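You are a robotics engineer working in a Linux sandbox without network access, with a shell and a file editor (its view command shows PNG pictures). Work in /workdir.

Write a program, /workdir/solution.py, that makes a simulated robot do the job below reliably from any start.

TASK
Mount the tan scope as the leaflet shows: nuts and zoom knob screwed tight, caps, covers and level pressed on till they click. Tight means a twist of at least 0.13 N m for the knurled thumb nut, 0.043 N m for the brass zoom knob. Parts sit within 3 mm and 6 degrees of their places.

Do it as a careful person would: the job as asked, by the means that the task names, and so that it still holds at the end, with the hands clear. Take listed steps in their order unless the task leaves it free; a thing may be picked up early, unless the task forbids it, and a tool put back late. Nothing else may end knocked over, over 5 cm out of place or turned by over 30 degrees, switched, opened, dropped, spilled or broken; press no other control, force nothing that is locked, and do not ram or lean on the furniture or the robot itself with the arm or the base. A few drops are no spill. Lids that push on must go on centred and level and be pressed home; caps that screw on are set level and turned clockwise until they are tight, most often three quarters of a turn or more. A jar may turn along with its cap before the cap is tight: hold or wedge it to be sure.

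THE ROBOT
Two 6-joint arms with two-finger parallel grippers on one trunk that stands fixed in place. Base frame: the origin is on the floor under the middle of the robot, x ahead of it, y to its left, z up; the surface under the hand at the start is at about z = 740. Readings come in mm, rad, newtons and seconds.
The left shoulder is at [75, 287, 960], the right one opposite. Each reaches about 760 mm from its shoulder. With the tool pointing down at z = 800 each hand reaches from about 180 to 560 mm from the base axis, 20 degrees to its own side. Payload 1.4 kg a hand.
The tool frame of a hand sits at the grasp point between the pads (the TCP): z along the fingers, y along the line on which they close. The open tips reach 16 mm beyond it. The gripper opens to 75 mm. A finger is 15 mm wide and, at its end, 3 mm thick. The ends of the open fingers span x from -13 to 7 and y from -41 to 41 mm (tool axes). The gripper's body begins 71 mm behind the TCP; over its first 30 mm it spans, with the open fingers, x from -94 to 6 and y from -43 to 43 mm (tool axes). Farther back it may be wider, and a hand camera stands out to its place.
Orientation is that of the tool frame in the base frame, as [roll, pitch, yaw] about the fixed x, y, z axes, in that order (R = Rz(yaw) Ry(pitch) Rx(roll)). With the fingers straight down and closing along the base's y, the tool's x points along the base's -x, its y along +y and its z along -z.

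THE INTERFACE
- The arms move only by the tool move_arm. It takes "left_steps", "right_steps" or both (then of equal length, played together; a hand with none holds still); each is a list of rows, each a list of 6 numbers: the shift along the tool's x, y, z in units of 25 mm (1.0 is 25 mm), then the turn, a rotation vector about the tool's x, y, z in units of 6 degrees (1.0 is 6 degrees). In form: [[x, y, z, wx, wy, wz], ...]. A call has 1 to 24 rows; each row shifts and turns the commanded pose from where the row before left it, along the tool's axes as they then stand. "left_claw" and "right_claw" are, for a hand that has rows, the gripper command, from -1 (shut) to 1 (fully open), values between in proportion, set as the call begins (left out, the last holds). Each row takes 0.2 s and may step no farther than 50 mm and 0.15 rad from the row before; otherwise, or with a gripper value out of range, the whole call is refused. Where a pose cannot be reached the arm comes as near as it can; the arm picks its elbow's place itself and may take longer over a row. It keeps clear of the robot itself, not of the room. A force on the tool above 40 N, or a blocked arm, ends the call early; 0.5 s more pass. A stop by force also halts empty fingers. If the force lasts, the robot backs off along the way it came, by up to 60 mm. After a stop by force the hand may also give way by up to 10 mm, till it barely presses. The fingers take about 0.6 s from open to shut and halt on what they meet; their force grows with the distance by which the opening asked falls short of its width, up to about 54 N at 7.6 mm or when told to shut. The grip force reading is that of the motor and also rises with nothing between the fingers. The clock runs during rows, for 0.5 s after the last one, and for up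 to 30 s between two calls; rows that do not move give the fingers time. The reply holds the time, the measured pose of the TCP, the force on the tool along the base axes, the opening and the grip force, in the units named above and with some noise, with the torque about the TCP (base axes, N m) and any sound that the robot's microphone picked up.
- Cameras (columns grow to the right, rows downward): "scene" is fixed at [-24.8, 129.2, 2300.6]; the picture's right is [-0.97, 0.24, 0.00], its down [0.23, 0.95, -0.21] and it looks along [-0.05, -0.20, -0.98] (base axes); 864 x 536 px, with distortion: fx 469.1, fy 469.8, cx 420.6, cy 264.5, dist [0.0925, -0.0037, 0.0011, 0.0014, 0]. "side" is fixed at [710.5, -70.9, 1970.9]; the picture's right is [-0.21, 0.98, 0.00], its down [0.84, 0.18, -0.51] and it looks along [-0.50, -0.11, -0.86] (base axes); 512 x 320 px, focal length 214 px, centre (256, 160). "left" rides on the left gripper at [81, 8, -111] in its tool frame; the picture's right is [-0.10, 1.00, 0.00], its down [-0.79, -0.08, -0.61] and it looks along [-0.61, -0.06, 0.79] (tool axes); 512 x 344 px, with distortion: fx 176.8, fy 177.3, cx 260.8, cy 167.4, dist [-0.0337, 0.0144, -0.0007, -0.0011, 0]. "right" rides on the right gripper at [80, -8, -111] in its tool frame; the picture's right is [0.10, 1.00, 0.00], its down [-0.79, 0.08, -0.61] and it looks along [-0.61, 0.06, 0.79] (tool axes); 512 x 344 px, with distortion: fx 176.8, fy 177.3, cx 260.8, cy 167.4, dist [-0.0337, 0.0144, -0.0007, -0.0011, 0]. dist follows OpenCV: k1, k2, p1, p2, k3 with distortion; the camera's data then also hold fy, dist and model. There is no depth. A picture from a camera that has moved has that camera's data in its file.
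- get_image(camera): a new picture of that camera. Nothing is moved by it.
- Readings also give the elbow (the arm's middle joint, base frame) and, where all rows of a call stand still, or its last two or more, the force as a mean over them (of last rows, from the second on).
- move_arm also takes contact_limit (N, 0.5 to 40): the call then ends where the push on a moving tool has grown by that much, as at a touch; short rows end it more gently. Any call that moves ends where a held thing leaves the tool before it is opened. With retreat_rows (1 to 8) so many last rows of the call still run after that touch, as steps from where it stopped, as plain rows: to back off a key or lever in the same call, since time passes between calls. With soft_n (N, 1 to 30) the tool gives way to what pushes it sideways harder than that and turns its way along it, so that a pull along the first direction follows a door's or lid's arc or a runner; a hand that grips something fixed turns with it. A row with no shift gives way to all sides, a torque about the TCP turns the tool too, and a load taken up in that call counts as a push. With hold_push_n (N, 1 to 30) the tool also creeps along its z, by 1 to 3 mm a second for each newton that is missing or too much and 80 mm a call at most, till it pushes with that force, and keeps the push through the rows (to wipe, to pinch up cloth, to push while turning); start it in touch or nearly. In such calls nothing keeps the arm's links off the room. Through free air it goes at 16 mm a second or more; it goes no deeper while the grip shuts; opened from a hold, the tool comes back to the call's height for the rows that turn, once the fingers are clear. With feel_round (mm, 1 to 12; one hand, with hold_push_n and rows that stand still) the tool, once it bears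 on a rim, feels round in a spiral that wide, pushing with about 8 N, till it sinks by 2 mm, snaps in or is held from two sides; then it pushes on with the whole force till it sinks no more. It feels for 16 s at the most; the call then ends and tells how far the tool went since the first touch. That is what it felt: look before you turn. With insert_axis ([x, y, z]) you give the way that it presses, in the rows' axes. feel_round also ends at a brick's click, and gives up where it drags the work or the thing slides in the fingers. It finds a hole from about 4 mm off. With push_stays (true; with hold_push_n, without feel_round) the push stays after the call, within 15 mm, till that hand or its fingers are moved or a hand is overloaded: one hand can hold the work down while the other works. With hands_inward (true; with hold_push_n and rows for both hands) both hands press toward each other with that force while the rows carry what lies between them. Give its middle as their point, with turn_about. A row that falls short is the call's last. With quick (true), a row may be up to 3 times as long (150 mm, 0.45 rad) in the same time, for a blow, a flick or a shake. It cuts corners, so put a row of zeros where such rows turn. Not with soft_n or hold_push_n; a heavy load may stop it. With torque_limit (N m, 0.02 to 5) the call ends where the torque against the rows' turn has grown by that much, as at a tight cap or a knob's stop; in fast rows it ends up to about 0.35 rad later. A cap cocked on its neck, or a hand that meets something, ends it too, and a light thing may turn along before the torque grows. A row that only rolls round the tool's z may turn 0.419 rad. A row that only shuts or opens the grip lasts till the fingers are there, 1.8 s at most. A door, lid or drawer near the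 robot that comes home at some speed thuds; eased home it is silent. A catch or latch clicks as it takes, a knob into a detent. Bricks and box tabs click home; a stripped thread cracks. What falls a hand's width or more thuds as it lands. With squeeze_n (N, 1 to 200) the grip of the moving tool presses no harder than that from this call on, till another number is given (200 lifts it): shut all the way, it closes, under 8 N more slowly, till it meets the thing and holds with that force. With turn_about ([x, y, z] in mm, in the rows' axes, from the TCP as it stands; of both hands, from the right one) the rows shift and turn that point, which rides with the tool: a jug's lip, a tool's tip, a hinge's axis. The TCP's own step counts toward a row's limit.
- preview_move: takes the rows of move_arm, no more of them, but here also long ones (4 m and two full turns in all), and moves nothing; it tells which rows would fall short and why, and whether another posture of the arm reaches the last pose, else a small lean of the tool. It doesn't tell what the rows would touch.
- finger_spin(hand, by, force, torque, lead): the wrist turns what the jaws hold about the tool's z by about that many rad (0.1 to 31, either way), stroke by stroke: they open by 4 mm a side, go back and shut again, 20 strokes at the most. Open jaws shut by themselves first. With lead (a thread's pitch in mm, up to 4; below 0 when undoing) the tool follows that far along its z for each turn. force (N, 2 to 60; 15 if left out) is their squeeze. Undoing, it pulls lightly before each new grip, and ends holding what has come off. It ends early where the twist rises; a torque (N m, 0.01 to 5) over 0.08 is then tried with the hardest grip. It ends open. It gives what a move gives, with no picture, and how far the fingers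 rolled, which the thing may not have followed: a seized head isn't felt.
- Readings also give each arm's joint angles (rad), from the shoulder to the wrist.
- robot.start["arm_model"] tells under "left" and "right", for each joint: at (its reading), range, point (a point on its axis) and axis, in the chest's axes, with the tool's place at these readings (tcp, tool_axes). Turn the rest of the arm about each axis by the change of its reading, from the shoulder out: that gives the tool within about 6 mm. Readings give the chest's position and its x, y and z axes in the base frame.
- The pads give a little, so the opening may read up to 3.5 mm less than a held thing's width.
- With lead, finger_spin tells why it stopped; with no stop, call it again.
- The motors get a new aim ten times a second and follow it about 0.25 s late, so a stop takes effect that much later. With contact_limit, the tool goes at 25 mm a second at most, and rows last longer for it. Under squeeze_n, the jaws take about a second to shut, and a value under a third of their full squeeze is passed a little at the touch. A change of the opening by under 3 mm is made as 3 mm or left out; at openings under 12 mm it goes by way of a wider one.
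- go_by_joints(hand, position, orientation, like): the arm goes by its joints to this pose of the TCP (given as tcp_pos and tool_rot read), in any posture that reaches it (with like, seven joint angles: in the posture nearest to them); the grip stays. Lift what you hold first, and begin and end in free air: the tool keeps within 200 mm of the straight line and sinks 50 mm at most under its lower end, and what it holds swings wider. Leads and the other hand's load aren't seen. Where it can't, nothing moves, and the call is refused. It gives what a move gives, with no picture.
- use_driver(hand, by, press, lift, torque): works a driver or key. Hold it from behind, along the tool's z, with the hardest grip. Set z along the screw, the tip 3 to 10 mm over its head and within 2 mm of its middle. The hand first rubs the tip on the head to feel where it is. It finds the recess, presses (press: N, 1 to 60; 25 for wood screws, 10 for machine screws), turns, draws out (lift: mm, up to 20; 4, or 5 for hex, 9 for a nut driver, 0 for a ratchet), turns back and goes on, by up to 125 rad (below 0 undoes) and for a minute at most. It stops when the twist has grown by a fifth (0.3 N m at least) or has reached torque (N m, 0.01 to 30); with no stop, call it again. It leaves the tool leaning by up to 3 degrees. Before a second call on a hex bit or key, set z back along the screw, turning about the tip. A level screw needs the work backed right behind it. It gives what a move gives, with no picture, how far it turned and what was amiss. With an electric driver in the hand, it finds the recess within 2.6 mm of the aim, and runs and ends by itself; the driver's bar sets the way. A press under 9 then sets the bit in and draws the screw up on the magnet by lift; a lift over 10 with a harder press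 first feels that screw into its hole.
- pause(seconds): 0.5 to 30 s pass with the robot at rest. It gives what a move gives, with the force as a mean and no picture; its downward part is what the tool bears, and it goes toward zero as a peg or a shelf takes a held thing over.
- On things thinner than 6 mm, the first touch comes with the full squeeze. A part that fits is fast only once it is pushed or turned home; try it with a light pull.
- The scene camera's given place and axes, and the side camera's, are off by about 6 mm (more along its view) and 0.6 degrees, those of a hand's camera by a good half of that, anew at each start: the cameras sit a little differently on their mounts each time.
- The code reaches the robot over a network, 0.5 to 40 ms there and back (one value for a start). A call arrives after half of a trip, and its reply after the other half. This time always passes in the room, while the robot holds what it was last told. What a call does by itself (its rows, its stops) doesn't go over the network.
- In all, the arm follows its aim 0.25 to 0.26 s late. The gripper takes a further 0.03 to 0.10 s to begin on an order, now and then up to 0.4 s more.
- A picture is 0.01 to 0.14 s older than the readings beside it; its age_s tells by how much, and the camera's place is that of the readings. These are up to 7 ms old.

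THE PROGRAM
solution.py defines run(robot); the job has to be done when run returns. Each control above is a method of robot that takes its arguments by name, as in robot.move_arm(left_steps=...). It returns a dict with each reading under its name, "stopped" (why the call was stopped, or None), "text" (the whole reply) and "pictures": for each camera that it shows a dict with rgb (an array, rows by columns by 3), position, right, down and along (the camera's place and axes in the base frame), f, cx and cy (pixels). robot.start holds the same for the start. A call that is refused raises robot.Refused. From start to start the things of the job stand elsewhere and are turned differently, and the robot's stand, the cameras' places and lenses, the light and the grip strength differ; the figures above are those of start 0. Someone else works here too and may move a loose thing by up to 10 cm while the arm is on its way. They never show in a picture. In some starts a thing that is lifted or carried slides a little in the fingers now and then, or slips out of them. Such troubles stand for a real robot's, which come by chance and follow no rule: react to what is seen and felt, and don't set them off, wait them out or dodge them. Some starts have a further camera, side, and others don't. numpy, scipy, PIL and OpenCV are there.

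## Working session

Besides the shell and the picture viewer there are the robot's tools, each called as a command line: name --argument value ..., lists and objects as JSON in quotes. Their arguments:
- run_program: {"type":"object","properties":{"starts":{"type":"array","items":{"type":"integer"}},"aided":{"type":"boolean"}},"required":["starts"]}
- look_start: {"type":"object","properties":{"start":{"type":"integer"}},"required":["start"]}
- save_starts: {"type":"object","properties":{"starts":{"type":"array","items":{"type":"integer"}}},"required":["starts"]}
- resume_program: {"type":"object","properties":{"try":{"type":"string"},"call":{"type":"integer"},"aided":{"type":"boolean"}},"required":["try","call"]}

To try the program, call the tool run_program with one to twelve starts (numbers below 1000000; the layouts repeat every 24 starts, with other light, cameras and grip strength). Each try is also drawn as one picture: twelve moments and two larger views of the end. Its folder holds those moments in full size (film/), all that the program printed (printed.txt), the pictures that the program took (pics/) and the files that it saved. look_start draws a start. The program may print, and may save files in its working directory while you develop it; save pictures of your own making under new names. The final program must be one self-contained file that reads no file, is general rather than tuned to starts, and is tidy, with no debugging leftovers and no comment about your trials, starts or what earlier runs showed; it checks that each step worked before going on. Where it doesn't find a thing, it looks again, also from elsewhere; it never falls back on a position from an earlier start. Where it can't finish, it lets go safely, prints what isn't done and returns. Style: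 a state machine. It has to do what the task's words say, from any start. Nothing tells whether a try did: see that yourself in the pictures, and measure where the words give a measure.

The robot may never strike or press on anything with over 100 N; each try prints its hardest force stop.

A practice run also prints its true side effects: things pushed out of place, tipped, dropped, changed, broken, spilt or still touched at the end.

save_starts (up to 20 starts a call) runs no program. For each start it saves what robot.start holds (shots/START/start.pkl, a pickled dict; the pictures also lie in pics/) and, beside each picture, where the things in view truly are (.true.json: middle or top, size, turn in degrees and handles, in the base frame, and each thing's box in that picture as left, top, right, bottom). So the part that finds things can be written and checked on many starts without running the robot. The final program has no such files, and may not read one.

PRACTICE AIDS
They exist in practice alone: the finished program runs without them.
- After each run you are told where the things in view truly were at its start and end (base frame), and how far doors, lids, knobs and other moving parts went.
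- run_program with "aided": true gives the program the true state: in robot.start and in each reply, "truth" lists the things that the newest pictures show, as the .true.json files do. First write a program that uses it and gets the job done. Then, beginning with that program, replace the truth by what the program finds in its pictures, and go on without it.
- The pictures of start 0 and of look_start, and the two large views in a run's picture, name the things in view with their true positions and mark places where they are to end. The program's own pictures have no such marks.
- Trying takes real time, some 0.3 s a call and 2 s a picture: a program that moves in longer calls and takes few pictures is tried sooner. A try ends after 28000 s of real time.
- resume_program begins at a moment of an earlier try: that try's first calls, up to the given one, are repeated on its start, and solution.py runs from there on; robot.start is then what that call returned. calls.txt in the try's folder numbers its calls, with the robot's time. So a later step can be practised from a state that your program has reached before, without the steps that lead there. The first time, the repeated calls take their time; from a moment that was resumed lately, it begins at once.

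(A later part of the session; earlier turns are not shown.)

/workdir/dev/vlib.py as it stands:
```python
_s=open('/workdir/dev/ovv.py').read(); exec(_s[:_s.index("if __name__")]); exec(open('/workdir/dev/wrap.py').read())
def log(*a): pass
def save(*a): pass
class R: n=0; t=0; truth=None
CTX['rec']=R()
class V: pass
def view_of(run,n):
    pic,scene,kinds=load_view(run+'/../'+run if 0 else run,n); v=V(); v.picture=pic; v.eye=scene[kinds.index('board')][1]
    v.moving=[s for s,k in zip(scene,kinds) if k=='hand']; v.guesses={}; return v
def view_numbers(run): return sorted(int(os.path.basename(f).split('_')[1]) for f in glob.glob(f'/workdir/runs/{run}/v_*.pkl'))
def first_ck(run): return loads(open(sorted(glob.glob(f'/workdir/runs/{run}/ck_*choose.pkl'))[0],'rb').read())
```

```bash
cd /workdir && cat src/j_plan.py
```

```text
# ---------------------------------------------------------------------------
# Planning: routes through free air, and grips that suit both ends of a move
# ---------------------------------------------------------------------------

BACK_OFF = 30.0
# The hand camera's line of sight to what the fingers hold.
SIGHT = Hull(np.vstack([box_corners(span(x, 3), span(0, 5), span(z, 3)) for x, z in ((80, -111), (12, -8))]))


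def joint_path(corners):
    """A finely sampled path along joint-space corners, with the corners rounded."""
    path = [corners[0]]
    for start, end in zip(corners, corners[1:]):
        count = math.ceil(np.abs(end - start) @ (500, 450, 350, 250, 150, 100) / 25)
        path += [start + (end - start) * k / count for k in range(1, count + 1)]
    path = np.array(path)
    for _ in range(3):
        path[1:-1] = (path[:-2] + 2 * path[1:-1] + path[2:]) / 4
    return path


def route(world, arm, goal, opening):
    """The lowest joint path to a tool pose that keeps the hand and its load clear."""
    openings = sorted((round(opening), round(arm.hand.opening)))
    hulls = list(hand_hulls(*openings))
    if arm.held:
        hulls.append(Hull(apply(arm.held.local, arm.held.mesh.vertices)))
    corners = np.vstack([hull.corners for hull in hulls])
    clearance, other = Clearance(world, [arm.held]), world.other(arm)
    beside = other.balls_at(other.tool, other.hand.opening)
    ends = [(arm.links.joints, arm.tool), (arm.joints_for(goal), goal)]

    def rise(joints, tool, height, way):
        lift = height - apply(clearance.to_board @ tool, corners)[:, 2].min()
        lifts = np.linspace(0, max(lift, 0), math.ceil(max(lift, 0) / 20) + 1)[1:]
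        tools = [shifted(tool, Z * step + way * min(step / 60, 1)) for step in lifts]
        return [joints] + [np.clip(arm.joints_for(above), LOWEST + 0.04, HIGHEST - 0.04) for above in tools]

    def lack(path):
        """By how much a path comes too close to the things, the trunk or the other arm."""
        tools = arm.tool_at(path)
        balls = Balls(arm.side, path, openings[1])
        rooms = np.array([[clearance.of(hulls, tool) for tool in tools],
                          balls.room_at_trunk(), balls.room_beside(beside)])
        needs = np.array([[22], [12 + 2 * arm.shyness(goal)], [50]])
        for end in (0, -1):
            distances = np.linalg.norm(tools[:, :3, 3] - tools[end, :3, 3], axis=1)
            needs = np.minimum(needs, rooms[:, [end]] - 3 + 0.1 * distances)
        return ((needs - rooms) * [[1], [0.7], [0.2]]).max()

    options = []
    for way, height in itertools.product((0 * X, 50 * X, 80 * arm.sign * Y), (-50, 60, 100, 130, 160, 200, 250)):
        path = joint_path(rise(*ends[0], height, way) + rise(*ends[1], height, way)[::-1])
        options.append((lack(path), path))
        if options[-1][0] <= 0:
            break
    worst, path = min(options, key=lambda option: round(option[0]))
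    if worst > 6:
        raise Trouble("no free way for the %s hand" % arm.side)
    return path


def reach_cost(arm, tools):
    """Grows towards the joints' limits; infinite out of reach and on the other arm's side."""
    room = room_in_joints(arm.joints_for(tools))
    wrists = tools[:, :3, 3] - tools[:, :3, :3] @ WRIST_TO_TCP
    own_side = np.minimum(tools[:, 1, 3] * arm.sign, wrists[:, 1] * arm.sign) > -230
    return np.where((room > 0.03) & own_side, 0.12 / np.maximum(room, 0.03), np.inf)


def crowding(arm, tools, opening, others=()):
    """A cost for coming near the trunk, or near the other arm in any of some postures."""
    balls = arm.balls_at(tools, opening)
    room = balls.room_at_trunk()
    costs = np.where(room > 8, np.maximum(25 - room, 0) / 8, np.inf) + arm.shyness(tools)
    if others:
        room = np.min([balls.room_beside(other) for other in others], 0)
        costs = costs + np.where(room > 10, np.maximum(55 - room, 0) / 10, np.inf)
    return costs


def cheapest(clearance, tools, costs, free):
    """The index of the cheapest tool pose that passes a test and stays over the board, or None."""
    for index in np.argsort(costs)[:300]:
        if costs[index] < 20 and free(tools[index]) and clearance.overhang(tools[index]) < 40:
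            return index
    return None


VIEW_ANGLES = np.mgrid[-90:91:15, -20:61:10, -30:31:30].reshape(3, -1).T
VIEW_AXES = np.array([hand_axes(*angles) for angles in VIEW_ANGLES])


def vantage(world, arms, points, distance, without=(), across=None, others=(), besides=()):
    """An arm and a tool pose from which its camera sees some points, past the fingers and past the
    things: from above, or else across a line of sight. Gives None where there is no such pose."""
    bodies = [body for body in world.bodies() if body not in without and body not in [arm.hand for arm in arms]]
    clearance, target, options = Clearance(world, besides=besides), points.mean(0), []
    for arm in arms:
        tools, costs = [], []
        for aside, farther in itertools.product((0, -25, 25), (1, 1.3)):
            ray = rot(Y, -17) @ rot(X, aside) @ Z
            sights = VIEW_AXES @ ray
            tools.append(pose(target - VIEW_AXES @ (arm.mount[:3, 3] + distance * farther * ray), VIEW_AXES))
            slant = np.arccos(-sights[:, 2]) / DEG
            costs.append(np.abs(VIEW_ANGLES) @ (1 / 60, 0, 1 / 60) + abs(aside) / 25 + 5 * (farther - 1)
                         + (np.abs(slant - 10) / 15 if across is None else slant / 40 + 5 * (sights @ across) ** 2))
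        tools = np.concatenate(tools)
        costs = np.concatenate(costs) + reach_cost(arm, tools) - arm.sign * target[1] / 200
        tools, costs = tools[costs < 12], costs[costs < 12]
        if len(tools):
            costs += 4 * crowding(arm, tools, WIDEST, others)
            if others:
                costs += crowding(arm, tools + pose((0, 50 * arm.sign, 70)) - pose(), WIDEST, others)
            for point in points:
                rays = (tools @ arm.mount)[:, :3, 3] - point
                depths = cast([(body.mesh, shifted(body.pose, -point)) for body in bodies], flatten(rays))[0]
                costs += 8 * (depths < rays[:, 2]) / len(points)
            index = cheapest(clearance, tools, costs, lambda tool: clearance.of(hand_hulls(0, WIDEST), tool) > 24)
            options += [] if index is None else [(costs[index], arm, tools[index])]
    return min(options, key=lambda option: option[0])[1:] if options else None


def marks_of(mesh, frame):
    """A few points spread over a shape."""
    return apply(frame, mesh.cloud[np.linspace(0, len(mesh.cloud) - 1, 8).astype(int)])


BRACE_AXES = np.array([hand_axes(*angles) for angles in np.mgrid[-120:121:20, -45:46:15, -45:46:15].reshape(3, -1).T])


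def brace_pose(world, arm, points, others):
    """A tool pose in which the shut fingertips stand on one of some points, the first if they can; or None."""
    tips = box_corners(FINGER[-1][1:3], (-FINGER[-1][4], FINGER[-1][4]), FINGER[-1][:1])
    reach = BRACE_AXES @ tips.mean(0)
    reach[:, 2] = (BRACE_AXES @ tips.T)[:, 2].min(1)
    tools = np.concatenate([pose(point - reach, BRACE_AXES) for point in points])
    above = tools + pose(BACK_OFF * Z) - pose()
    levers = np.linalg.norm((tools[:, :3, :3] @ (WRIST_TO_TCP + tips.mean(0)))[:, :2], axis=1)
    costs = np.maximum(reach_cost(arm, tools), reach_cost(arm, above)) + levers / 50
    costs[len(BRACE_AXES):] += 1
    tools, above, costs = (value[costs < 15] for value in (tools, above, costs))
    costs += np.maximum(crowding(arm, tools, 0, others), crowding(arm, above, 0, others))
    clearance = Clearance(world)
    index = cheapest(clearance, tools, costs,
                     lambda tool: clearance.of_hand(hand_hulls(0, 0), shifted(tool, 6 * Z)) > 3)
    return None if index is None else tools[index]


class Grip:
    """A tool pose in a part's frame, with the part's width between the pads about a point of it."""

    def __init__(self, local, point, width, cost=0.0, play=13.0):
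        self.local, self.point, self.width, self.cost = local, np.array(point, float), width, cost
        self.opening = min(width + play, WIDEST)
        self.hulls = hand_hulls(width, self.opening)
        self.corners = np.vstack([hull.corners for hull in self.hulls])

    def fits(self, mesh):
        """Whether only the pads touch the part."""
        points = apply(inverse(self.local), mesh.cloud).T
        return all(hull.distance(points, 8) > margin ** 2 - 1.9 for hull, margin in zip(self.hulls, HULL_MARGINS))


def grip_at(point, closing, approach, width, depth, **details):
    """The point lies between the pads, 'depth' beyond the TCP."""
    axes = np.array([np.cross(closing, approach), closing, approach]).T
    return Grip(pose(np.asarray(point) - axes @ (-1, 0, depth), axes), point, width, **details)


class Stance:
    """One way for a hand to be at a part: the part's frame, the tool's pose, and what it costs."""

    def __init__(self, frame, tool, cost):
        self.frame, self.tool, self.cost = frame, tool, cost


class Site:
    """A place where a part is taken or left: its equally good frames there, and the way up from them."""

    LEAST_GAP = 1.0

    def __init__(self, clearance, frames, way_up=BACK_OFF * Z):
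        self.clearance, self.frames, self.way_up = clearance, frames, way_up
        self.leasts, self.stances = {}, {}

    def tools(self, grip):
        """The part's frames, the tool's poses and their costs. The fingers should close level."""
        tools = self.frames @ grip.local
        return self.frames, tools, 8 * np.abs(tools[:, 2, 1])

    def passages(self, tools):
        """The other poses that the tool has to take here."""
        raised = tools.copy()
        raised[..., :3, 3] += self.way_up
        return [tools @ pose((0, 0, -BACK_OFF)), raised]

    def options(self, arm, grip):
        """As 'tools', with the cost of reaching them added."""
        frames, tools, costs = self.tools(grip)
        reach = reach_cost(arm, np.concatenate([tools] + self.passages(tools)))
        above = self.clearance.over_floor(grip.corners, tools).min(1) > self.LEAST_GAP
        return frames, tools, np.where(above, costs + reach.reshape(-1, len(tools)).max(0), np.inf)

    def least(self, arm, grip):
        """A lower bound of the stance's cost."""
        if (arm, grip) not in self.leasts:
            self.leasts[arm, grip] = self.options(arm, grip)[2].min()
        return self.leasts[arm, grip]

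    def stance(self, arm, grip):
        """The cheapest stance that is clear of everything, or None."""
        if (arm, grip) not in self.stances:
            self.stances[arm, grip] = self.best_stance(arm, grip)
        return self.stances[arm, grip]

    def best_stance(self, arm, grip):
        frames, tools, costs = self.options(arm, grip)
        best, bound = None, 21 - self.LEAST_GAP
        for index in np.argsort(costs):
            if costs[index] >= bound - 0.2:
                break
            gap, poses = math.inf, [tools[index]] + self.passages(tools[index])
            for tool in poses:
                gap = min(gap, self.clearance.of_hand(grip.hulls, tool)) if gap > self.LEAST_GAP else gap
            cost = costs[index] + (max(10 / gap - 1.5, 0) if gap > 1 else 10.5 - 2 * gap)
            if gap > self.LEAST_GAP and cost < bound:
                cost += (self.clearance.overhang(poses[0]) / 25 + crowding(arm, np.array(poses), grip.opening).max()
                         + 2 * (self.clearance.of([SIGHT], poses[0]) < 0))
                if cost < bound:
                    best, bound = Stance(frames[index], poses[0], cost), cost
        return best


class Source(Site):
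    """Where a part lies. A light one that is only to be laid down again may be taken askew.
    As a last resort the fingertips may brush what is beside it."""

    LEAST_GAP = -2.5

    def __init__(self, clearance, part, askew=False):
        super().__init__(clearance, part.pose @ part.mesh.spins)
        light = not part.mesh.round and part.kind != "scope"
        self.slants = [0, 7, -7, 14, -14, 21, -21, 28, -28] if askew and light else [0]

    def tools(self, grip):
        frames, tools, costs = super().tools(grip)
        if len(self.slants) == 1:
            return frames, tools, costs
        slanted = []
        for slant, (frame, tool) in itertools.product(self.slants, zip(frames, tools)):
            point = apply(frame, grip.point)
            slanted.append(pose(point, rot(unit(np.cross(tool[:3, 1], Z)), slant)) @ pose(-point) @ tool)
        count = len(self.slants)
        return (np.tile(frames, (count, 1, 1)), np.array(slanted),
                np.tile(costs, count) + np.repeat(np.abs(self.slants) / 6, len(frames)))


class Seat(Site):
    """Where a step's part is to go."""

    LEAST_GAP = -1.0

    def __init__(self, clearance, step, seat):
        super().__init__(clearance, seat @ SHAPES[step.kind].spins, (step.entry + 15) * seat[:3, 2])
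        self.step, self.seat = step, seat

    def tools(self, grip):
        drops = np.repeat(self.step.drops, len(self.frames))
        frames = np.tile(self.frames, (len(self.step.drops), 1, 1))
        frames[:, :3, 3] += np.outer(drops, self.seat[:3, 2])
        lever = math.hypot(*grip.local[:2, 2]) if self.step.snaps else 0
        return frames, frames @ grip.local, (drops - drops[0]) / 5 + lever

    def passages(self, tools):
        twist = self.seat @ pose(rotation=rot(Z, -self.step.twist)) @ inverse(self.seat)
        return super().passages(tools) + ([twist @ tools] if self.step.twist else [])

    def drop_of(self, stance):
        return apply(inverse(self.seat), stance.frame[:3, 3])[2]


def steady_rests(part):
    """The attitudes in which a part is laid down: upright, or on its side."""
    rests = part.mesh.rests
    if part.kind == "scope":
        return [rest for rest in rests if 0.2 < abs(rest[2, 2]) < 0.95 and rest[2, 2] > -0.5]
    upright = [rest for rest in rests if rest[2, 2] > 0.999 and part.kind not in ("nut", "knob")]
    return upright + [rest for rest in rests if abs(rest[2, 2]) < 0.04 and (part.mesh.round or abs(rest[2, 1]) > 0.999)]


def free_sites(world, part, clearance):
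    """Ways to lay a part down again on roomy spots all along the board; the scope also has its cradle."""
    cell, corner = 5.0, -BOARD_HALF - 200
    free = np.zeros(np.int32(-2 * corner / cell), np.uint8)
    free[40:-40, 40:-40] = 1
    taken = np.clip((apply(clearance.to_board, clearance.things)[:, :2] - corner) / cell, 0, np.array(free.shape) - 1)
    free[tuple(taken.astype(int).T)] = 0
    rooms = cell * cv2.distanceTransform(free, cv2.DIST_L2, 3)
    spots = np.mgrid[-120:121:15, -330:331:15, 0:1].reshape(3, -1).T
    places = apply(world.board.pose, spots)
    remoteness = np.abs(places[:, 0] - 360) / 12 + np.abs(np.abs(places[:, 1]) - 170) / 15
    lanes = np.digitize(places[:, 1], (-220, -80, 80, 220))
    frames = [ON_STANDS["scope"] @ pose(rotation=rot(Z, yaw)) for yaw in (0, 180) if part.kind == "scope"]
    for rest in steady_rests(part):
        for yaw in range(0, 360 // len(part.mesh.spins) if rest[2, 2] > 0.999 else 360, 30):
            laid = pose(rotation=rot(Z, yaw)) @ pose(-apply(rest, part.mesh.centre) * (1, 1, 0)) @ rest
            foot = np.unique(np.rint(apply(laid, part.mesh.cloud)[:, :2] / 10) * 10, axis=0)
            room = rooms[tuple(np.moveaxis((spots[:, None, :2] + foot - corner) / cell, -1, 0).astype(int))].min(1)
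            for lane in np.unique(lanes[room > 16]):
                merit = np.where((room > 16) & (lanes == lane), np.minimum(room, 50) - remoteness, -np.inf)
                frames.append(shifted(laid, spots[merit.argmax()]))
    return [Site(clearance, world.board.pose @ frame @ part.mesh.spins) for frame in frames]


class Move:
    """An arm takes a part with one grip at one site and leaves it at another."""

    def __init__(self, arm, grip, start, end, cost):
        self.arm, self.grip, self.site, self.cost = arm, grip, end, cost
        self.take, self.leave = start.stance(arm, grip), end.stance(arm, grip)


def cheapest_chain(costs, stages):
    """Costs are per site and way. Gives the least sum over one site of each stage, where each move
    keeps to one way, and the (site, way) entries that make it up."""
    totals, trail = np.zeros(1), []
    for here, there in zip(stages, stages[1:]):
        leaving = totals[:, None] + costs[here]
        arriving = leaving.min(0) + costs[there]
        totals = arriving.min(1)
        trail.append((here, there, leaving.argmin(0), arriving.argmin(1)))
    index, entries = 0, []
    for here, there, origins, choices in trail[::-1]:
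        way = choices[index]
        entries = [(here[origins[way]], way), (there[index], way)] + entries
        index = origins[way]
    return totals[0], entries


def plan_moves(ways, start, end, bound, stops=(), layings=0):
    """The first move of the cheapest way to the end, at the cost of all its moves, or None. The part is laid down
    at so many of the stops. Costs begin as lower bounds and are worked out only along the way that looks best."""
    sites = [start, end, *stops]
    stages = [[0]] + [np.arange(2, len(sites))] * layings + [[1]]
    shares = np.array([grip.cost / 2 for _, grip in ways])
    costs = shares + np.array([[site.least(*way) if site in (start, end) else 0 for way in ways] for site in sites])
    guessed, known = set(), set()
    while len(known) < 4000 and all(map(len, stages)):
        total, entries = cheapest_chain(costs, stages)
        vague = [entry for entry in entries if entry not in known]
        if total + 3 * layings >= bound:
            break
        if not vague:
            return Move(*ways[entries[0][1]], start, sites[entries[1][0]], total + 3 * layings)
        site, way = min(vague)
        if site > 1 and way not in guessed:
            guessed.add(way)
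            costs[2:, way] += [stop.least(*ways[way]) + 0.3 for stop in stops]
        else:
            known.add((site, way))
            stance = sites[site].stance(*ways[way])
            costs[site, way] = shares[way] + stance.cost if stance else math.inf
    return None


def least_cost(ways, site, bound):
    """What the cheapest stance at a site costs, up to the bound."""
    for arm, grip in sorted(ways, key=lambda way: way[1].cost + site.least(*way)):
        if grip.cost + site.least(arm, grip) < bound and site.stance(arm, grip):
            bound = min(bound, grip.cost + site.stance(arm, grip).cost)
    return bound
```

```bash
cd /workdir && cat src/g_arm.py && cat dev/t36.py dev/t37.py; grep -n "plan \|ENTER\|released" runs/030_start102/log.txt | cut -c1-200
```

```text
# ---------------------------------------------------------------------------
# One arm: its readings, its moves and its fingers
# ---------------------------------------------------------------------------

WIDEST = 75.0
SCOPE_WEIGHT = 0.55
PLAY = spreads(1.2, 0.25)
STILL = [0.0] * 6


class Trouble(Exception):
    """A step went wrong in a way that looking again may mend."""


def reading_of(reply, side):
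    return pose(reply[side + "_tcp_pos"], Rotation.from_euler("xyz", reply[side + "_tool_rot"]).as_matrix())


class Hand(Frame):
    """The tool frame: the last link and a little play that changes as the arm moves."""

    kind, found, opening = "hand", True, WIDEST

    @property
    def mesh(self):
        return hand_shape(round(self.opening, 1))


class Arm:
    def __init__(self, robot, belief, side, heard):
        self.robot, self.side, self.heard = robot, side, heard
        self.sign = 1 if side == "left" else -1
        self.links = Linkage(belief, side)
        self.hand = Hand(belief, self.links, pose(), PLAY)
        self.command = reading_of(robot.start, side)
        self.mount = inverse(self.command) @ Picture(robot.start["pictures"][side]).given
        self.camera = Frame(belief, self.hand, self.mount, spreads((3, 2.5, 4), 0.3))
        self.held = self.held_width = self.gain = None
        self.trim, self.mishaps = np.zeros(6), []
        self.links.follow(joints_from_reading(side, robot.start[side + "_joint angles"]), self.command)
        self.take(robot.start)

    @property
    def tool(self):
        return self.hand.pose

    def follow(self, joints, reading):
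        keep = math.exp(-travel_between(self.links.reading, reading) / 300)
        lag = self.links.lag
        self.links.follow(joints, reading)
        self.hand.correct(-(1 - keep) * twist_between(pose(), self.hand.local))
        self.hand.forget(keep, PLAY * math.sqrt(1.005 - keep ** 2 + 0.02 * abs(lag - self.links.lag)[0]))

    def take(self, reply):
        """Takes in the readings after a call."""
        self.follow(joints_from_reading(self.side, reply[self.side + "_joint angles"]), reading_of(reply, self.side))
        self.hand.opening = reply[self.side + "_gripper_width"]
        text = reply.get("text", "")
        self.stopped, self.fell_short = reply.get("stopped"), "short by" in text
        self.heard += [line for line in text.splitlines() if line.startswith("heard")]

    def picture(self):
        """A new picture. Its camera's place tells whether the arm has crept since the last readings."""
        picture = Picture(self.robot.get_image(camera=self.side)["pictures"][self.side])
        reading, links = picture.given @ inverse(self.mount), self.links
        if travel_between(links.reading, reading) > 0.6:
            self.follow(solve(self.side, reading @ inverse(links.residue)), reading)
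        return picture

    def joints_for(self, tools):
        return self.links.joints_for(tools @ inverse(self.hand.local))

    def tool_at(self, joints):
        return self.reading_at(joints + self.links.effects @ self.links.values) @ self.hand.local

    def balls_at(self, tools, opening):
        return Balls(self.side, self.joints_for(tools), opening)

    def shyness(self, tools):
        """A cost for tool poses near those where something has just gone wrong."""
        return sum(5 * np.exp(-(travel_between(tools, mishap) / 60) ** 2) for mishap in self.mishaps)

    def reading_at(self, joints):
        return forward(self.side, joints) @ self.links.residue

    def command_for(self, tool, force=(0, 0, 0)):
        """The command under which the soft joints hold the tool at a pose while it pushes with a force."""
        joints = self.joints_for(tool)
        _, points, axes = chain(self.side, joints)
        bend = np.cross(axes, tool[:3, 3] - points) @ force / STIFFNESS
        return nudged(self.reading_at(joints + bend), self.trim)

    def send(self, rows, opening=None, **options):
        options[self.side + "_steps"] = rows
        if opening is not None:
            options[self.side + "_claw"] = float(np.clip(2 * opening / WIDEST - 1, -1, 1))
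        self.take(self.robot.move_arm(**options))

    def drive(self, commands, rest=0, step=45.0, **options):
        """Takes the commanded pose through these poses, a row or more each; False if the move was stopped."""
        rows = []
        for command in commands:
            start, twist = self.command, twist_between(self.command, command)
            count = math.ceil(max(norm(twist[:3]) / step, norm(twist[3:]) / (0.4 if "quick" in options else 0.14), 0.1))
            for share in np.arange(1, count + 1) / count:
                move = inverse(self.command) @ nudged(start, share * twist)
                rows.append(np.r_[move[:3, 3] / 25, rotvec(move) / (6 * DEG)].tolist())
                self.command = nudged(start, share * twist)
        rows += [STILL] * rest
        for part in np.array_split(rows, math.ceil(len(rows) / 24)):
            self.send(part.tolist(), **options)
            if self.stopped or self.fell_short:
                self.command = self.links.reading
                return False
        return True

    def glide(self, tool, step=10.0, gain=1.0, **options):
        """Moves the tool straight to a pose, 'step' millimetres a row at most."""
        twist = gain * twist_between(self.links.reading, self.reading_at(self.joints_for(tool)))
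        count = max(math.ceil(norm(twist[:3]) / step), math.ceil(norm(twist[3:]) / (step / 100)), 1)
        return self.drive([nudged(self.command, twist * k / count) for k in range(1, count + 1)], **options)

    def miss(self, tool):
        twist = twist_between(self.tool, tool)
        return math.hypot(norm(twist[:3]), 25 * norm(twist[3:]))

    def settle(self, tool, within=1.0, tries=4):
        """The joints stick and slip, so the last millimetre takes several cautious steps."""
        for _ in range(tries):
            miss = self.miss(tool)
            if miss < within or norm(self.command[:3, 3] - self.links.reading[:3, 3]) > 14:
                break
            self.glide(tool, 6.0, max(0.55, 1 - 1 / miss))
        if self.miss(tool) < 4:
            self.trim = twist_between(self.links.reading, self.command)
        return self.miss(tool)

    def sweep(self, path, **options):
        """Follows a finely sampled joint path, easing in and out."""
        commands = [self.command] + [self.reading_at(joints) for joints in path[1:]]
        steps = [twist_between(a, b) for a, b in zip(commands, commands[1:])]
        length = np.r_[0, np.cumsum([max(norm(step[:3]) / 42, norm(step[3:]) / 0.13) for step in steps])]
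        count = math.ceil(length[-1] + 2)
        speeds = np.minimum(np.minimum(np.arange(1, count + 1) / 2, np.arange(count, 0, -1) / 3), 1)
        rows = []
        for mark in np.cumsum(speeds) / speeds.sum() * length[-1]:
            k = min(np.searchsorted(length, mark), len(steps)) - 1
            rows.append(nudged(commands[k], steps[k] * (mark - length[k]) / max(length[k + 1] - length[k], 1e-9)))
        arrived = self.drive(rows, rest=1, **options)
        # After a stop the command is known only roughly, and every rest in free air tells a little about it.
        self.command = nudged(self.command, 0.25 * twist_between(self.command, self.links.reading))
        return arrived

    def fingers(self, opening, **options):
        self.send([STILL], opening=opening, **options)
        return self.hand.opening

    def pick_up(self, part, grip):
        """The shut pads centre the part and square it, unless it was far askew;
        along them it stays where it was seen."""
        part.hand_to(self.hand)
        ideal = inverse(grip.local)
        seen, point = part.mesh.nearest_spin(part.local, ideal), apply(ideal, grip.point)
        slip, tilt = (apply(seen, grip.point) - point) * (1, 0, 1), twist_between(ideal, seen)[3:]
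        askew = (tilt - np.clip(tilt, -5 * DEG, 5 * DEG)) * (0.7, 0, 0.7)
        part.local = pose(point + slip, turn(askew + Y * tilt)) @ pose(-point) @ ideal
        squareness = (0.4, 2, 0.4) if part.mesh.round else (1.2, 2, 1.2)
        part.forget(np.array([1, 0, 1, 0, 1, 0]), spreads((0.6, 0.2, 0.6), squareness + np.abs(askew) / DEG))
        self.held, self.held_width = part, self.hand.opening
        self.links.load = SCOPE_WEIGHT if part.kind == "scope" else 0.0

    def part_with(self):
        self.held, self.links.load = None, 0.0

    def grips(self):
        return self.hand.opening > max(self.held_width - 6, 2)


# t36.py RUN N : costs of take / seat stances for the current step
exec(open('/workdir/dev/vlib.py').read())
j,_=load_ck(sys.argv[1],int(sys.argv[2])); CTX['job']=j; w=j.world; step=j.todo[0]
part=next(p for p in j.loose_parts() if p.kind==step.kind); C=Clearance(w,[part])
seat=Seat(C,step,j.seat_of(step)); src=Source(C,part,askew=True)
print('jig',w.jig.pose[:3,3],'part',w.on_board(part)[:3,3])
for name,site in(('seat',seat),('take',src)):
    out=[]
    for arm,g in j.ways(part):
        s=site.stance(arm,g)
        if s: out.append((s.cost+g.cost,'%s w%.0f op%.0f lean%.0f d%.0f c%.1f+%.1f'%(arm.side[0],g.width,g.opening,angle_between(g.local[:3,2],-Z),(inverse(g.local)[:3,:3]@g.point+inverse(g.local)[:3,3])[2],g.cost,s.cost)))
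    print(name,len(out),[o[1] for o in sorted(out)[:8]])
t=time.process_time(); p=j.plan_step(step); print(p and (p[1].cost,type(p[1].site).__name__),time.process_time()-t)
# t37.py RUN N : why seat stances fail
exec(open('/workdir/dev/vlib.py').read())
j,_=load_ck(sys.argv[1],int(sys.argv[2])); CTX['job']=j; w=j.world; step=j.todo[0]
part=next(p for p in j.loose_parts() if p.kind==step.kind); C=Clearance(w,[part])
seat=Seat(C,step,j.seat_of(step)); out=[]
print('offsets',[(a.links.values[:6]/DEG).round(1) for a in w.arms],'board',w.board.pose[:3,3])
for arm,g in j.ways(part):
    fr,tools,costs=seat.options(arm,g)
    for i in np.flatnonzero(costs<20):
        poses=[tools[i]]+seat.passages(tools[i]); gap=min(C.of_hand(g.hulls,t) for t in poses)
        room=arm.balls_at(np.array(poses),g.opening).room_at_trunk()
        out.append((min(gap*8,room.min()),'%s w%.0f op%.0f lean%.0f reach%.1f gap%.1f trunk%s z%s x%s'%(arm.side[0],g.width,g.opening,angle_between(g.local[:3,2],-Z),costs[i],gap,room.round(),tools[i][:3,2].round(1),tools[i][:3,0].round(1))))
print(len(out))
for o in sorted(out)[::-1][:10]: print(o[1])
15:  plan scope [109. 216.  34.] left Seat cost 2.7 (0.6 0.8 1.3) w 48.4 take z,x [-0.   -0.5  -0.86] [ 0.04  0.86 -0.5 ] leave [-0.02 -0.5  -0.87] [ 0.03  0.86 -0.5 ] 3.4s
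67:  ENTER scope True aim [0. 0.] h 0.7
73:  released scope 
75:  plan red strap [-122.  -13.    0.] right Seat cost 1.3 (0.2 0.2 0.9) w 19.6 take z,x [ 0.06  0.16 -0.99] [-0.33 -0.93 -0.17] leave [ 0.17 -0.01 -0.99] [-0.99  0.03 -0.17] 0.1s
110:  ENTER red strap True aim [-0.  0.] h 6.0
116:  released red strap 
118:  plan plain strap [ 130. -125.    1.] right Seat cost 5.6 (0.2 2.6 2.8) w 19.6 take z,x [ 0.08 -0.14 -0.99] [-0.55  0.82 -0.16] leave [ 0.17 -0.01 -0.99] [-0.99  0.04 -0.17] 0.1s
156:  ENTER plain strap True aim [-0.  0.] h 8.2
162:  released plain strap 
164:  plan nut [  49. -228.   11.] right Site cost 8.8 (2.0 0.3 0.7) w 29 take z,x [ 0.2  -0.09 -0.98] [-0.9   0.39 -0.22] leave [ 0.33  0.2  -0.92] [-0.79 -0.48 -0.39] 4.4s
200:  plan nut [-86. -28.  10.] right Seat cost 2.9 (0.6 2.0 0.3) w 20.4 take z,x [ 0.29 -0.41 -0.87] [ 0.42 -0.76  0.5 ] leave [ 0.8  -0.33 -0.5 ] [-0.47  0.18 -0.86] 0.7s
236:  ENTER far right nut True aim [ 0. -0.] h 4.8
242:  released nut 
316:  plan nut [-112.  -88.   11.] right Site cost 8.8 (2.0 0.5 0.7) w 29 take z,x [ 0.15  0.25 -0.96] [-0.5  -0.82 -0.29] leave [ 0.25 -0.14 -0.96] [-0.84  0.46 -0.29] 2.8s
355:  plan nut [-91. 179.  10.] left Seat cost 2.5 (0.6 1.7 0.2) w 20.4 take z,x [ 0.11  0.32 -0.94] [0.47 0.82 0.34] leave [ 0.79 -0.5  -0.35] [-0.3   0.18 -0.94] 0.6s
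379:  plan nut [  47. -401.   11.] right Site cost 9.0 (2.0 0.7 0.7) w 29 take z,x [ 0.09  0.07 -0.99] [-0.83 -0.55 -0.12] leave [ 0.25 -0.14 -0.96] [-0.84  0.46 -0.28] 1.6s
426:  plan nut [-90. 181.  10.] left Seat cost 2.6 (0.6 1.8 0.2) w 20.4 take z,x [ 0.1   0.33 -0.94] [0.43 0.84 0.34] leave [ 0.8  -0.5  -0.35] [-0.3   0.18 -0.94] 0.5s
462:  ENTER far left nut True aim [0. 0.] h 4.9
468:  released nut 
542:  plan nut [ -36. -238.   11.] right Site cost 9.0 (2.0 0.8 0.6) w 29 take z,x [ 0.37 -0.11 -0.92] [-0.88  0.27 -0.38] leave [ 0.22  0.01 -0.98] [-0.98 -0.02 -0.22] 2.1s
582:  plan nut [-107.  -30.   10.] right Seat cost 3.1 (0.6 2.2 0.3) w 20.4 take z,x [ 0.03 -0.34 -0.94] [-0.03 -0.94  0.34] leave [ 0.87 -0.35 -0.35] [-0.33  0.13 -0.94] 0.4s
618:  ENTER near right nut True aim [0. 0.] h 4.9
624:  released nut 
```

```bash
cd /workdir && awk '/ENTER near left nut False/{f=1} f' runs/030_start109/log.txt | grep -v judge | cut -c1-170 | head -90
```

```text
  ENTER near left nut False aim [-0.  0.] h 8.1
   settle 8.9 in 1 trim [0.1 1.5 2.4|0.5 -0.4 -0.0]
   look 661 right [-1.3 -1.3 -2.3|-0.1 -0.1 0.4] jig:0.22/155 board:0.87/46 scope:0.16/163 red strap:0.23/152 plain strap:0.03/46 nut:0.16/85 large cap:0.64/7 small cap:0
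    held [-1.0 0.1 -1.1|-0.0 0.1 0.1] 
   look 662 left [-0.0 -0.1 -0.0|0.0 0.0 0.0] jig:0.64/63 board:0.89/52 scope:0.72/125 plain strap:0.65/23 nut:0.71/17 nut:0.66/7 small cap:0.78/25 level:0.77/51 hand:0.8
   settle 8.0 in 0 trim [0.1 1.5 2.4|0.5 -0.4 -0.0]
   look 663 right [-0.7 0.7 -0.9|-0.1 0.0 0.0] jig:0.38/141 board:0.91/44 scope:0.36/165 red strap:0.32/94 plain strap:0.59/26 nut:0.30/91 large cap:0.62/7 small cap:0.56
    held [-0.9 0.1 -0.9|-0.0 -0.4 0.1] 
   look 664 left [-0.1 -0.1 0.0|0.0 -0.0 0.0] jig:0.74/57 board:0.85/52 scope:0.72/127 plain strap:0.65/22 nut:0.71/17 small cap:0.78/26 level:0.77/51 hand:0.89/81 jig [-
   settle 9.3 in 0 trim [0.1 1.5 2.4|0.5 -0.4 -0.0]
   look 665 right [-0.1 0.1 -0.0|-0.0 0.0 0.0] jig:0.33/152 board:0.92/43 scope:0.35/165 red strap:0.36/93 plain strap:0.58/26 nut:0.31/91 large cap:0.65/7 small cap:0.60
    held [-1.1 0.1 -0.7|-0.0 -1.1 0.1] 
   look 666 left [0.0 0.0 0.0|-0.0 0.0 0.0] jig:0.78/55 board:0.88/52 scope:0.72/124 plain strap:0.66/22 nut:0.71/17 small cap:0.76/25 level:0.78/51 nut:0.89/7 hand:0.89/
   settle 9.4 in 0 trim [0.1 1.5 2.4|0.5 -0.4 -0.0]
   look 667 right [-0.0 0.0 0.0|-0.0 0.0 0.0] jig:0.33/150 board:0.92/43 scope:0.35/167 red strap:0.34/94 plain strap:0.60/25 nut:0.31/92 large cap:0.64/7 small cap:0.61/
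    held [-1.2 0.1 -0.6|-0.0 -1.5 0.1] 
   look 668 left [-0.0 0.0 0.0|-0.0 0.0 -0.0] jig:0.68/56 board:0.86/52 scope:0.71/126 plain strap:0.69/23 nut:0.73/18 small cap:0.76/25 level:0.78/49 nut:0.88/7 hand:0.8
   settle 9.4 in 0 trim [0.1 1.5 2.4|0.5 -0.4 -0.0]
TROUBLE insert the near left nut can't be brought over its place
STATE recover near left nut call 668 t 988 cpu 113
   cmd 669 h 7.3 f 0 off [-0.4  1.9  4.9] rot [0.1 0.  0.2] F [ 5.  7. -3.] 
   cmd 670 h 9.6 f 0 off [-0.5  2.   5.7] rot [0.1 0.  0.2] F [ 7.  8. -7.] 
   cmd 671 h 11.9 f 0 off [-1.9  0.8  5.9] rot [-0.2  0.3  0.4] F [ 3.  8. -7.] 
   fingers 672 31.2 -> 31.2 0.0
   look 674 right [2.8 -0.9 0.2|-0.1 0.0 -0.5] jig:0.20/135 board:0.89/37 scope:0.33/171 red strap:0.43/107 plain strap:0.55/32 nut:0.49/7 nut:0.58/20 nut:0.43/67 large c
STATE search near left nut call 675 t 999 cpu 114
   vantage ('left', array([383., 112., 886.]), array([ 0.15,  0.09, -0.98])) 0.1s
   look 678 left [0.0 -0.0 0.3|-0.1 0.1 -0.2] jig:0.49/286 board:0.89/87 scope:0.66/319 red strap:0.40/63 plain strap:0.44/47 nut:0.79/28 nut:0.63/34 nut:0.55/40 large ca
   vantage ('left', array([354., 223., 848.]), array([ 0.74, -0.2 , -0.64])) 0.1s
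   look 680 left [0.7 1.6 -0.0|-0.3 -0.0 -0.7] jig:0.52/155 board:0.87/35 scope:0.47/185 red strap:0.53/40 plain strap:0.41/29 nut:0.19/6 nut:0.63/24 small cap:0.80/61 bi
  discover 2 True [] 0.6s | ['']
STATE choose near left nut call 680 t 1011 cpu 115
  plan nut [-42.  52.  86.] left Seat cost 0.4 (0.0 0.2 0.2) w 20.4 take z,x [ 0.34 -0.53 -0.78] [-0.43  0.65 -0.63] leave [ 0.57 -0.29 -0.77] [-0.69  0.35 -0.64] 0.1s
STATE approach near left nut call 680 t 1011 cpu 115
   look 682 left [0.7 2.2 0.1|0.3 0.1 -0.2] jig:0.48/180 board:0.88/49 stands:0.16/6 scope:0.55/225 red strap:0.52/27 plain strap:0.62/37 nut:0.53/38 nut:0.19/33 nut:0.44
STATE grasp near left nut call 682 t 1014 cpu 116
   settle 2.3 in 1 trim [0.8 -0.8 -0.1|-0.3 -0.1 -0.0]
   look 684 left [0.1 0.0 -0.0|0.1 0.1 -0.1] jig:0.48/190 board:0.82/48 stands:0.04/6 scope:0.54/240 red strap:0.53/20 plain strap:0.58/41 nut:0.54/41 nut:0.23/39 nut:0.3
   settle 0.9 in 2 trim [1.6 -0.2 1.0|-0.2 -0.6 0.3]
   fingers 688 0 -> 19.4 54.5
   cmd 689 h 7.9 f 0 off [ 0.3 -0.1  6.4] rot [-0.1 -0.2 -0. ] F [ 4. -3. -6.] 
   cmd 690 h 10.1 f 0 off [0.5 0.2 6.8] rot [-0.1 -0.3  0.1] F [ 3. -2. -9.] 
   cmd 691 h 12.4 f 0 off [0.1 0.5 7.3] rot [ 0.1 -0.1  0.1] F [  5.  -4. -16.] 
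TROUBLE grasp the near left nut is stuck
STATE recover near left nut call 691 t 1022 cpu 116
   cmd 692 h 9.6 f 0 off [0.2 0.6 6.6] rot [ 0.  -0.   0.1] F [ 5. -3. -9.] 
   cmd 693 h 11.8 f 0 off [-0.1  1.4  7.2] rot [ 0.1 -0.1  0.3] F [  6.  -6. -15.] 
   cmd 694 h 14.1 f 0 off [-2.2  1.8  7.6] rot [0.4 0.4 0.2] F [ 10.  -7. -18.] 
   fingers 695 31.4 -> 31.4 0.1
   look 697 left [2.4 -0.2 0.6|0.2 0.3 -0.6] jig:0.41/194 board:0.81/53 stands:0.44/6 scope:0.51/227 red strap:0.53/26 plain strap:0.52/49 nut:0.30/33 nut:0.60/19 nut:0.4
STATE search near left nut call 697 t 1026 cpu 117
   vantage ('left', array([376., 117., 886.]), array([ 0.17, -0.04, -0.98])) 0.1s
   look 699 left [2.2 -1.5 0.1|0.6 0.0 -0.1] jig:0.51/223 board:0.90/102 stands:0.62/38 scope:0.62/268 red strap:0.42/32 plain strap:0.45/51 nut:0.67/28 nut:0.59/10 nut:0
   vantage ('left', array([344., 277., 848.]), array([ 0.18, -0.88, -0.43])) 0.1s
   look 701 left [1.3 3.2 0.9|-0.5 -0.5 0.7] jig:0.41/76 board:0.84/33 scope:0.20/94 plain strap:0.23/15 nut:0.32/10 small cap:0.85/53 big cover:0.72/25 hand:0.67/33 jig 
  discover 2 True [] 0.4s | ['']
STATE choose near left nut call 701 t 1034 cpu 118
  plan nut [-44.  53.  88.] left Seat cost 0.7 (0.0 0.5 0.2) w 20.4 take z,x [ 0.78  0.36 -0.51] [-0.47 -0.19 -0.86] leave [ 0.79  0.34 -0.51] [-0.47 -0.2  -0.86] 0.2s
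STATE approach near left nut call 701 t 1034 cpu 118
   look 704 left [2.7 1.0 -1.9|0.0 0.1 -1.1] jig:0.44/377 board:0.52/22 scope:0.41/241 red strap:0.40/54 plain strap:0.38/27 nut:0.42/21 nut:0.66/9 nut:0.54/11 nut:0.35/3
STATE grasp near left nut call 704 t 1042 cpu 119
   settle 3.0 in 1 trim [-1.0 1.2 -2.8|0.2 0.1 0.1]
   look 706 left [1.4 -0.1 -0.1|0.1 0.0 -0.3] jig:0.43/396 board:0.42/26 scope:0.40/232 red strap:0.33/60 plain strap:0.41/27 nut:0.56/21 nut:0.71/6 nut:0.57/7 nut:0.36/3
   settle 0.9 in 1 trim [-0.8 1.3 -2.5|0.4 0.2 0.1]
   fingers 709 0 -> 19.4 53.9
   cmd 710 h 7.2 f 0 off [-2.5  0.1  5.4] rot [-0.1  0.2 -0.2] F [ 2. -1. -3.] 
   cmd 711 h 9.5 f 0 off [-3.3 -0.9  5.9] rot [-0.3  0.5 -0.3] F [ 5. -2. -7.] 
   cmd 712 h 11.9 f 0 off [-3.9 -1.8  6.2] rot [-0.6  1.1 -0.5] F [  5.  -2. -10.] 
TROUBLE grasp the near left nut is stuck
STATE recover near left nut call 712 t 1048 cpu 119
   cmd 713 h 8.5 f 0 off [-3.9 -1.6  5.6] rot [-0.1  0.5 -0.2] F [ 3. -2. -6.] 
   cmd 714 h 10.7 f 0 off [-4.4 -2.1  6.1] rot [-0.2  0.6 -0.3] F [  7.  -1. -10.] 
   cmd 715 h 13.0 f 0 off [-5.9 -2.7  6.6] rot [-0.6  1.5 -0.4] F [  6.   0. -10.] 
   fingers 716 31.4 -> 31.4 0.1
   look 718 left [3.0 1.5 -1.0|0.2 -0.0 -0.8] jig:0.46/361 board:0.47/22 scope:0.43/233 red strap:0.37/47 plain strap:0.44/30 nut:0.43/12 nut:0.54/10 nut:0.33/39 large ca
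STATE search near left nut call 718 t 1053 cpu 120
   vantage ('left', array([394., 119., 885.]), array([ 0.,  0., -1.])) 0.1s
   look 720 left [5.5 -0.5 2.7|0.5 0.2 -0.4] jig:0.51/270 board:0.68/92 scope:0.66/333 red strap:0.49/86 plain strap:0.51/57 nut:0.59/27 nut:0.63/35 nut:0.47/34 large cap
   vantage ('left', array([320., 166., 857.]), array([ 0.54, -0.54, -0.64])) 0.1s
   look 722 left [0.2 4.7 0.9|0.1 0.2 -0.3] jig:0.37/140 board:0.84/74 scope:0.32/174 red strap:0.47/24 plain strap:0.23/34 nut:0.21/11 nut:0.59/19 big cover:0.72/44 hand
   vantage ('left', array([381., 291., 913.]), array([-0.17,  0.  , -0.98])) 0.0s
   look 724 left [6.3 -1.1 0.1|-0.2 -0.2 -0.3] jig:0.45/196 board:0.81/162 scope:0.55/205 red strap:0.53/86 plain strap:0.49/42 nut:0.63/27 nut:0.61/33 nut:0.58/41 large 
   vantage ('left', array([506., 290., 910.]), array([ 0.17,  0.  , -0.98])) 0.0s
   look 726 left [4.6 -0.9 -0.7|-0.3 0.2 -0.3] jig:0.70/60 board:0.83/98 scope:0.28/107 plain strap:0.57/39 nut:0.46/38 level:0.53/52 hand:0.70/86 jig [-9.2 1.8 0.4|-0.1 
   vantage ('right', array([ 350., -153.,  916.]), array([ 0.,  0., -1.])) 0.0s
   look 729 right [0.8 -0.4 0.2|0.0 0.3 -0.5] jig:0.54/184 board:0.80/316 stands:0.68/30 scope:0.62/200 red strap:0.49/39 plain strap:0.56/46 nut:0.58/31 nut:0.68/28 nut:
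   vantage ('right', array([ 502., -154.,  911.]), array([ 0.17,  0.  , -0.98])) 0.0s
   look 731 right [-0.1 0.2 -0.5|-0.3 -0.2 -0.4] jig:0.81/44 board:0.93/93 stands:0.83/20 scope:0.74/103 red strap:0.60/127 nut:0.58/47 level:0.67/48 hand:0.67/86 jig [-9
  discover 6 False ['nut'] 2.0s | []
   vantage ('right', array([ 571., -294.,  855.]), array([ 0.34,  0.  , -0.94])) 0.0s
```

```bash
cd /workdir && sed -n 355,380p runs/030_start102/log.txt | cut -c1-170; sed -n 697,720p runs/030_start102/log.txt | cut -c1-170; export OMP_NUM_THREADS=1; python3 dev/t36.py 030_start102 625; ls runs/030_start102/pics | tail -5
```

```text
  plan nut [-91. 179.  10.] left Seat cost 2.5 (0.6 1.7 0.2) w 20.4 take z,x [ 0.11  0.32 -0.94] [0.47 0.82 0.34] leave [ 0.79 -0.5  -0.35] [-0.3   0.18 -0.94] 0.6s
STATE approach far left nut call 305 t 429 cpu 96
   look 308 left [-1.1 0.8 -0.8|-0.2 0.2 -0.0] jig:0.34/61 board:0.93/44 scope:0.62/299 red strap:0.81/6 plain strap:0.78/85 nut:0.01/59 small cap:0.83/33 hand:0.96/81 ji
    judge nut [-91. 179.  10.] tilt 90 q-0.30 s0.01 m-78
  confirm nut False True  0.2s
STATE search far left nut call 308 t 440 cpu 97
   vantage ('left', array([352.,  25., 870.]), array([ 0.,  0., -1.])) 0.0s
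   look 310 left [1.0 0.6 0.1|0.0 -0.0 0.1] jig:0.55/221 board:0.92/258 stands:0.77/9 scope:0.72/203 red strap:0.67/80 plain strap:0.68/19 nut:0.69/36 small cap:0.86/43 b
   vantage ('left', array([326., 113., 835.]), array([ 0.12, -0.82, -0.56])) 0.0s
   look 312 left [-1.2 3.2 0.1|0.1 0.2 -0.0] jig:0.58/89 board:0.93/57 scope:0.63/74 red strap:0.68/11 plain strap:0.65/12 large cap:0.62/9 small cap:0.75/70 big cover:0.
  discover 3 False ['nut'] 1.4s | []
   vantage ('left', array([363.,  80., 917.]), array([ 0.,  0., -1.])) 0.0s
   look 314 left [1.0 -1.3 -0.7|0.1 -0.3 -0.1] jig:0.62/202 board:0.86/171 stands:0.79/12 scope:0.73/214 red strap:0.67/78 plain strap:0.78/37 nut:0.69/31 large cap:0.90/
   vantage ('left', array([490.,  75., 906.]), array([ 0.34,  0.  , -0.94])) 0.0s
   look 316 left [0.8 -0.8 0.7|-0.4 -0.3 -0.0] jig:0.69/22 board:0.90/79 scope:0.68/173 plain strap:0.79/100 large cap:0.88/43 hand:0.69/87 jig [-0.7 0.0 0.4|-0.1 -0.0 -0
   vantage ('right', array([ 348., -364.,  918.]), array([ 0.,  0., -1.])) 0.0s
   look 319 right [0.8 -0.1 1.8|0.2 -0.0 0.1] jig:0.60/146 board:0.80/207 stands:0.68/33 scope:0.69/210 red strap:0.69/54 plain strap:0.73/45 nut:0.50/21 nut:0.61/21 nut:
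   vantage ('right', array([ 501., -370.,  914.]), array([ 0.17,  0.  , -0.98])) 0.0s
   look 321 right [-0.8 0.1 0.1|0.2 -0.1 -0.0] jig:0.85/50 board:0.96/85 stands:0.84/20 scope:0.78/102 red strap:0.71/151 nut:0.48/54 nut:0.67/41 large cap:0.85/44 hand:0
  discover 6 False ['nut'] 3.5s | []
   vantage ('right', array([ 549., -511.,  853.]), array([ 0.5 ,  0.  , -0.87])) 0.0s
   look 323 right [-0.2 -1.0 0.2|0.2 -0.1 -0.3] board:0.98/72 stands:0.81/33 hand:0.80/76 jig [-0.5 0.0 0.4|-0.1 -0.0 -0.1] 0.1s
  discover 3 True [] 1.4s | ['']
STATE choose far left nut call 323 t 470 cpu 105
  plan nut [  47. -401.   11.] right Site cost 9.0 (2.0 0.7 0.7) w 29 take z,x [ 0.09  0.07 -0.99] [-0.83 -0.55 -0.12] leave [ 0.25 -0.14 -0.96] [-0.84  0.46 -0.28] 1.6s
STATE approach far left nut call 323 t 470 cpu 107
STATE choose near left nut call 606 t 918 cpu 131
TROUBLE choose no way to take the nut to its place
STATE recover near left nut call 606 t 918 cpu 132
   fingers 607 41.0 -> 41.0 0.1
   look 609 right [-0.1 -0.5 0.0|0.0 -0.1 -0.1] jig:0.72/201 board:0.89/92 stands:0.84/7 scope:0.78/208 red strap:0.68/66 plain strap:0.68/26 nut:0.78/13 nut:0.75/18 larg
STATE search near left nut call 609 t 921 cpu 132
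   vantage ('right', array([403.,  -6., 871.]), array([ 0.17, -0.04, -0.98])) 0.1s
   look 611 right [-1.5 1.3 -0.1|-0.0 0.1 0.1] jig:0.60/240 board:0.82/82 stands:0.82/16 scope:0.73/275 red strap:0.67/80 plain strap:0.77/36 nut:0.69/36 nut:0.62/41 larg
   vantage ('left', array([356.,  57., 826.]), array([ 0.43, -0.75, -0.5 ])) 0.1s
   look 614 left [-0.9 2.1 1.1|0.0 0.1 -0.1] jig:0.62/73 board:0.92/44 scope:0.52/92 red strap:0.46/15 plain strap:0.67/14 nut:0.80/12 large cap:0.73/10 small cap:0.85/87
  discover 2 False ['nut'] 0.6s | []
   vantage ('left', array([363.,  82., 917.]), array([ 0.,  0., -1.])) 0.0s
   look 616 left [1.0 -0.9 0.2|-0.0 -0.0 0.0] jig:0.62/199 board:0.89/172 stands:0.78/13 scope:0.72/203 red strap:0.58/70 plain strap:0.74/36 nut:0.84/27 nut:0.72/31 nut:
   vantage ('left', array([489.,  77., 905.]), array([ 0.34,  0.  , -0.94])) 0.0s
   look 618 left [0.6 -0.2 0.2|-0.2 -0.2 0.0] jig:0.71/16 board:0.92/78 scope:0.68/190 plain strap:0.79/84 nut:0.73/55 large cap:0.90/44 hand:0.69/87 jig [-0.5 -0.4 0.6|-
   vantage ('right', array([ 349., -362.,  917.]), array([ 0.,  0., -1.])) 0.0s
   look 621 right [0.4 0.0 0.8|0.3 -0.1 0.1] jig:0.60/186 board:0.77/233 stands:0.74/33 scope:0.67/204 red strap:0.59/46 plain strap:0.76/38 nut:0.42/29 nut:0.58/18 nut:0
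   vantage ('right', array([ 501., -368.,  913.]), array([ 0.17,  0.  , -0.98])) 0.0s
   look 623 right [-0.8 0.1 0.1|0.1 -0.1 -0.1] jig:0.85/50 board:0.96/85 stands:0.82/20 scope:0.80/103 red strap:0.70/156 nut:0.67/41 large cap:0.87/43 hand:0.81/93 jig [
  discover 6 False ['nut'] 3.6s | []
   vantage ('right', array([ 550., -509.,  852.]), array([ 0.5 ,  0.  , -0.87])) 0.0s
   look 625 right [-0.1 -0.1 -0.3|0.2 -0.1 -0.0] board:0.98/73 stands:0.85/33 hand:0.80/78 jig [-0.5 -0.3 0.6|-0.1 -0.1 -0.1] 0.1s
  discover 3 True [] 1.5s | ['']
STATE choose near left nut call 625 t 953 cpu 141
jig [ 426.34 -142.49  749.99] part [-23.43 119.97  10.68]
seat 82 ['r w20 op33 lean40 d9 c0.0+0.2', 'l w20 op33 lean60 d9 c0.0+0.2', 'r w20 op33 lean60 d9 c0.0+0.2', 'r w20 op33 lean30 d9 c0.0+0.2', 'l w20 op33 lean50 d9 c0.0+0.2', 'r w20 op33 lean20 d9 c0.0+0.3', 'r w20 op33 lean30 d9 c0.0+0.3', 'r w20 op33 lean40 d9 c0.0+0.3']
take 0 []
None 0.6352408490000001
831_right.png
833_right.json
833_right.png
836_right.json
836_right.png
```

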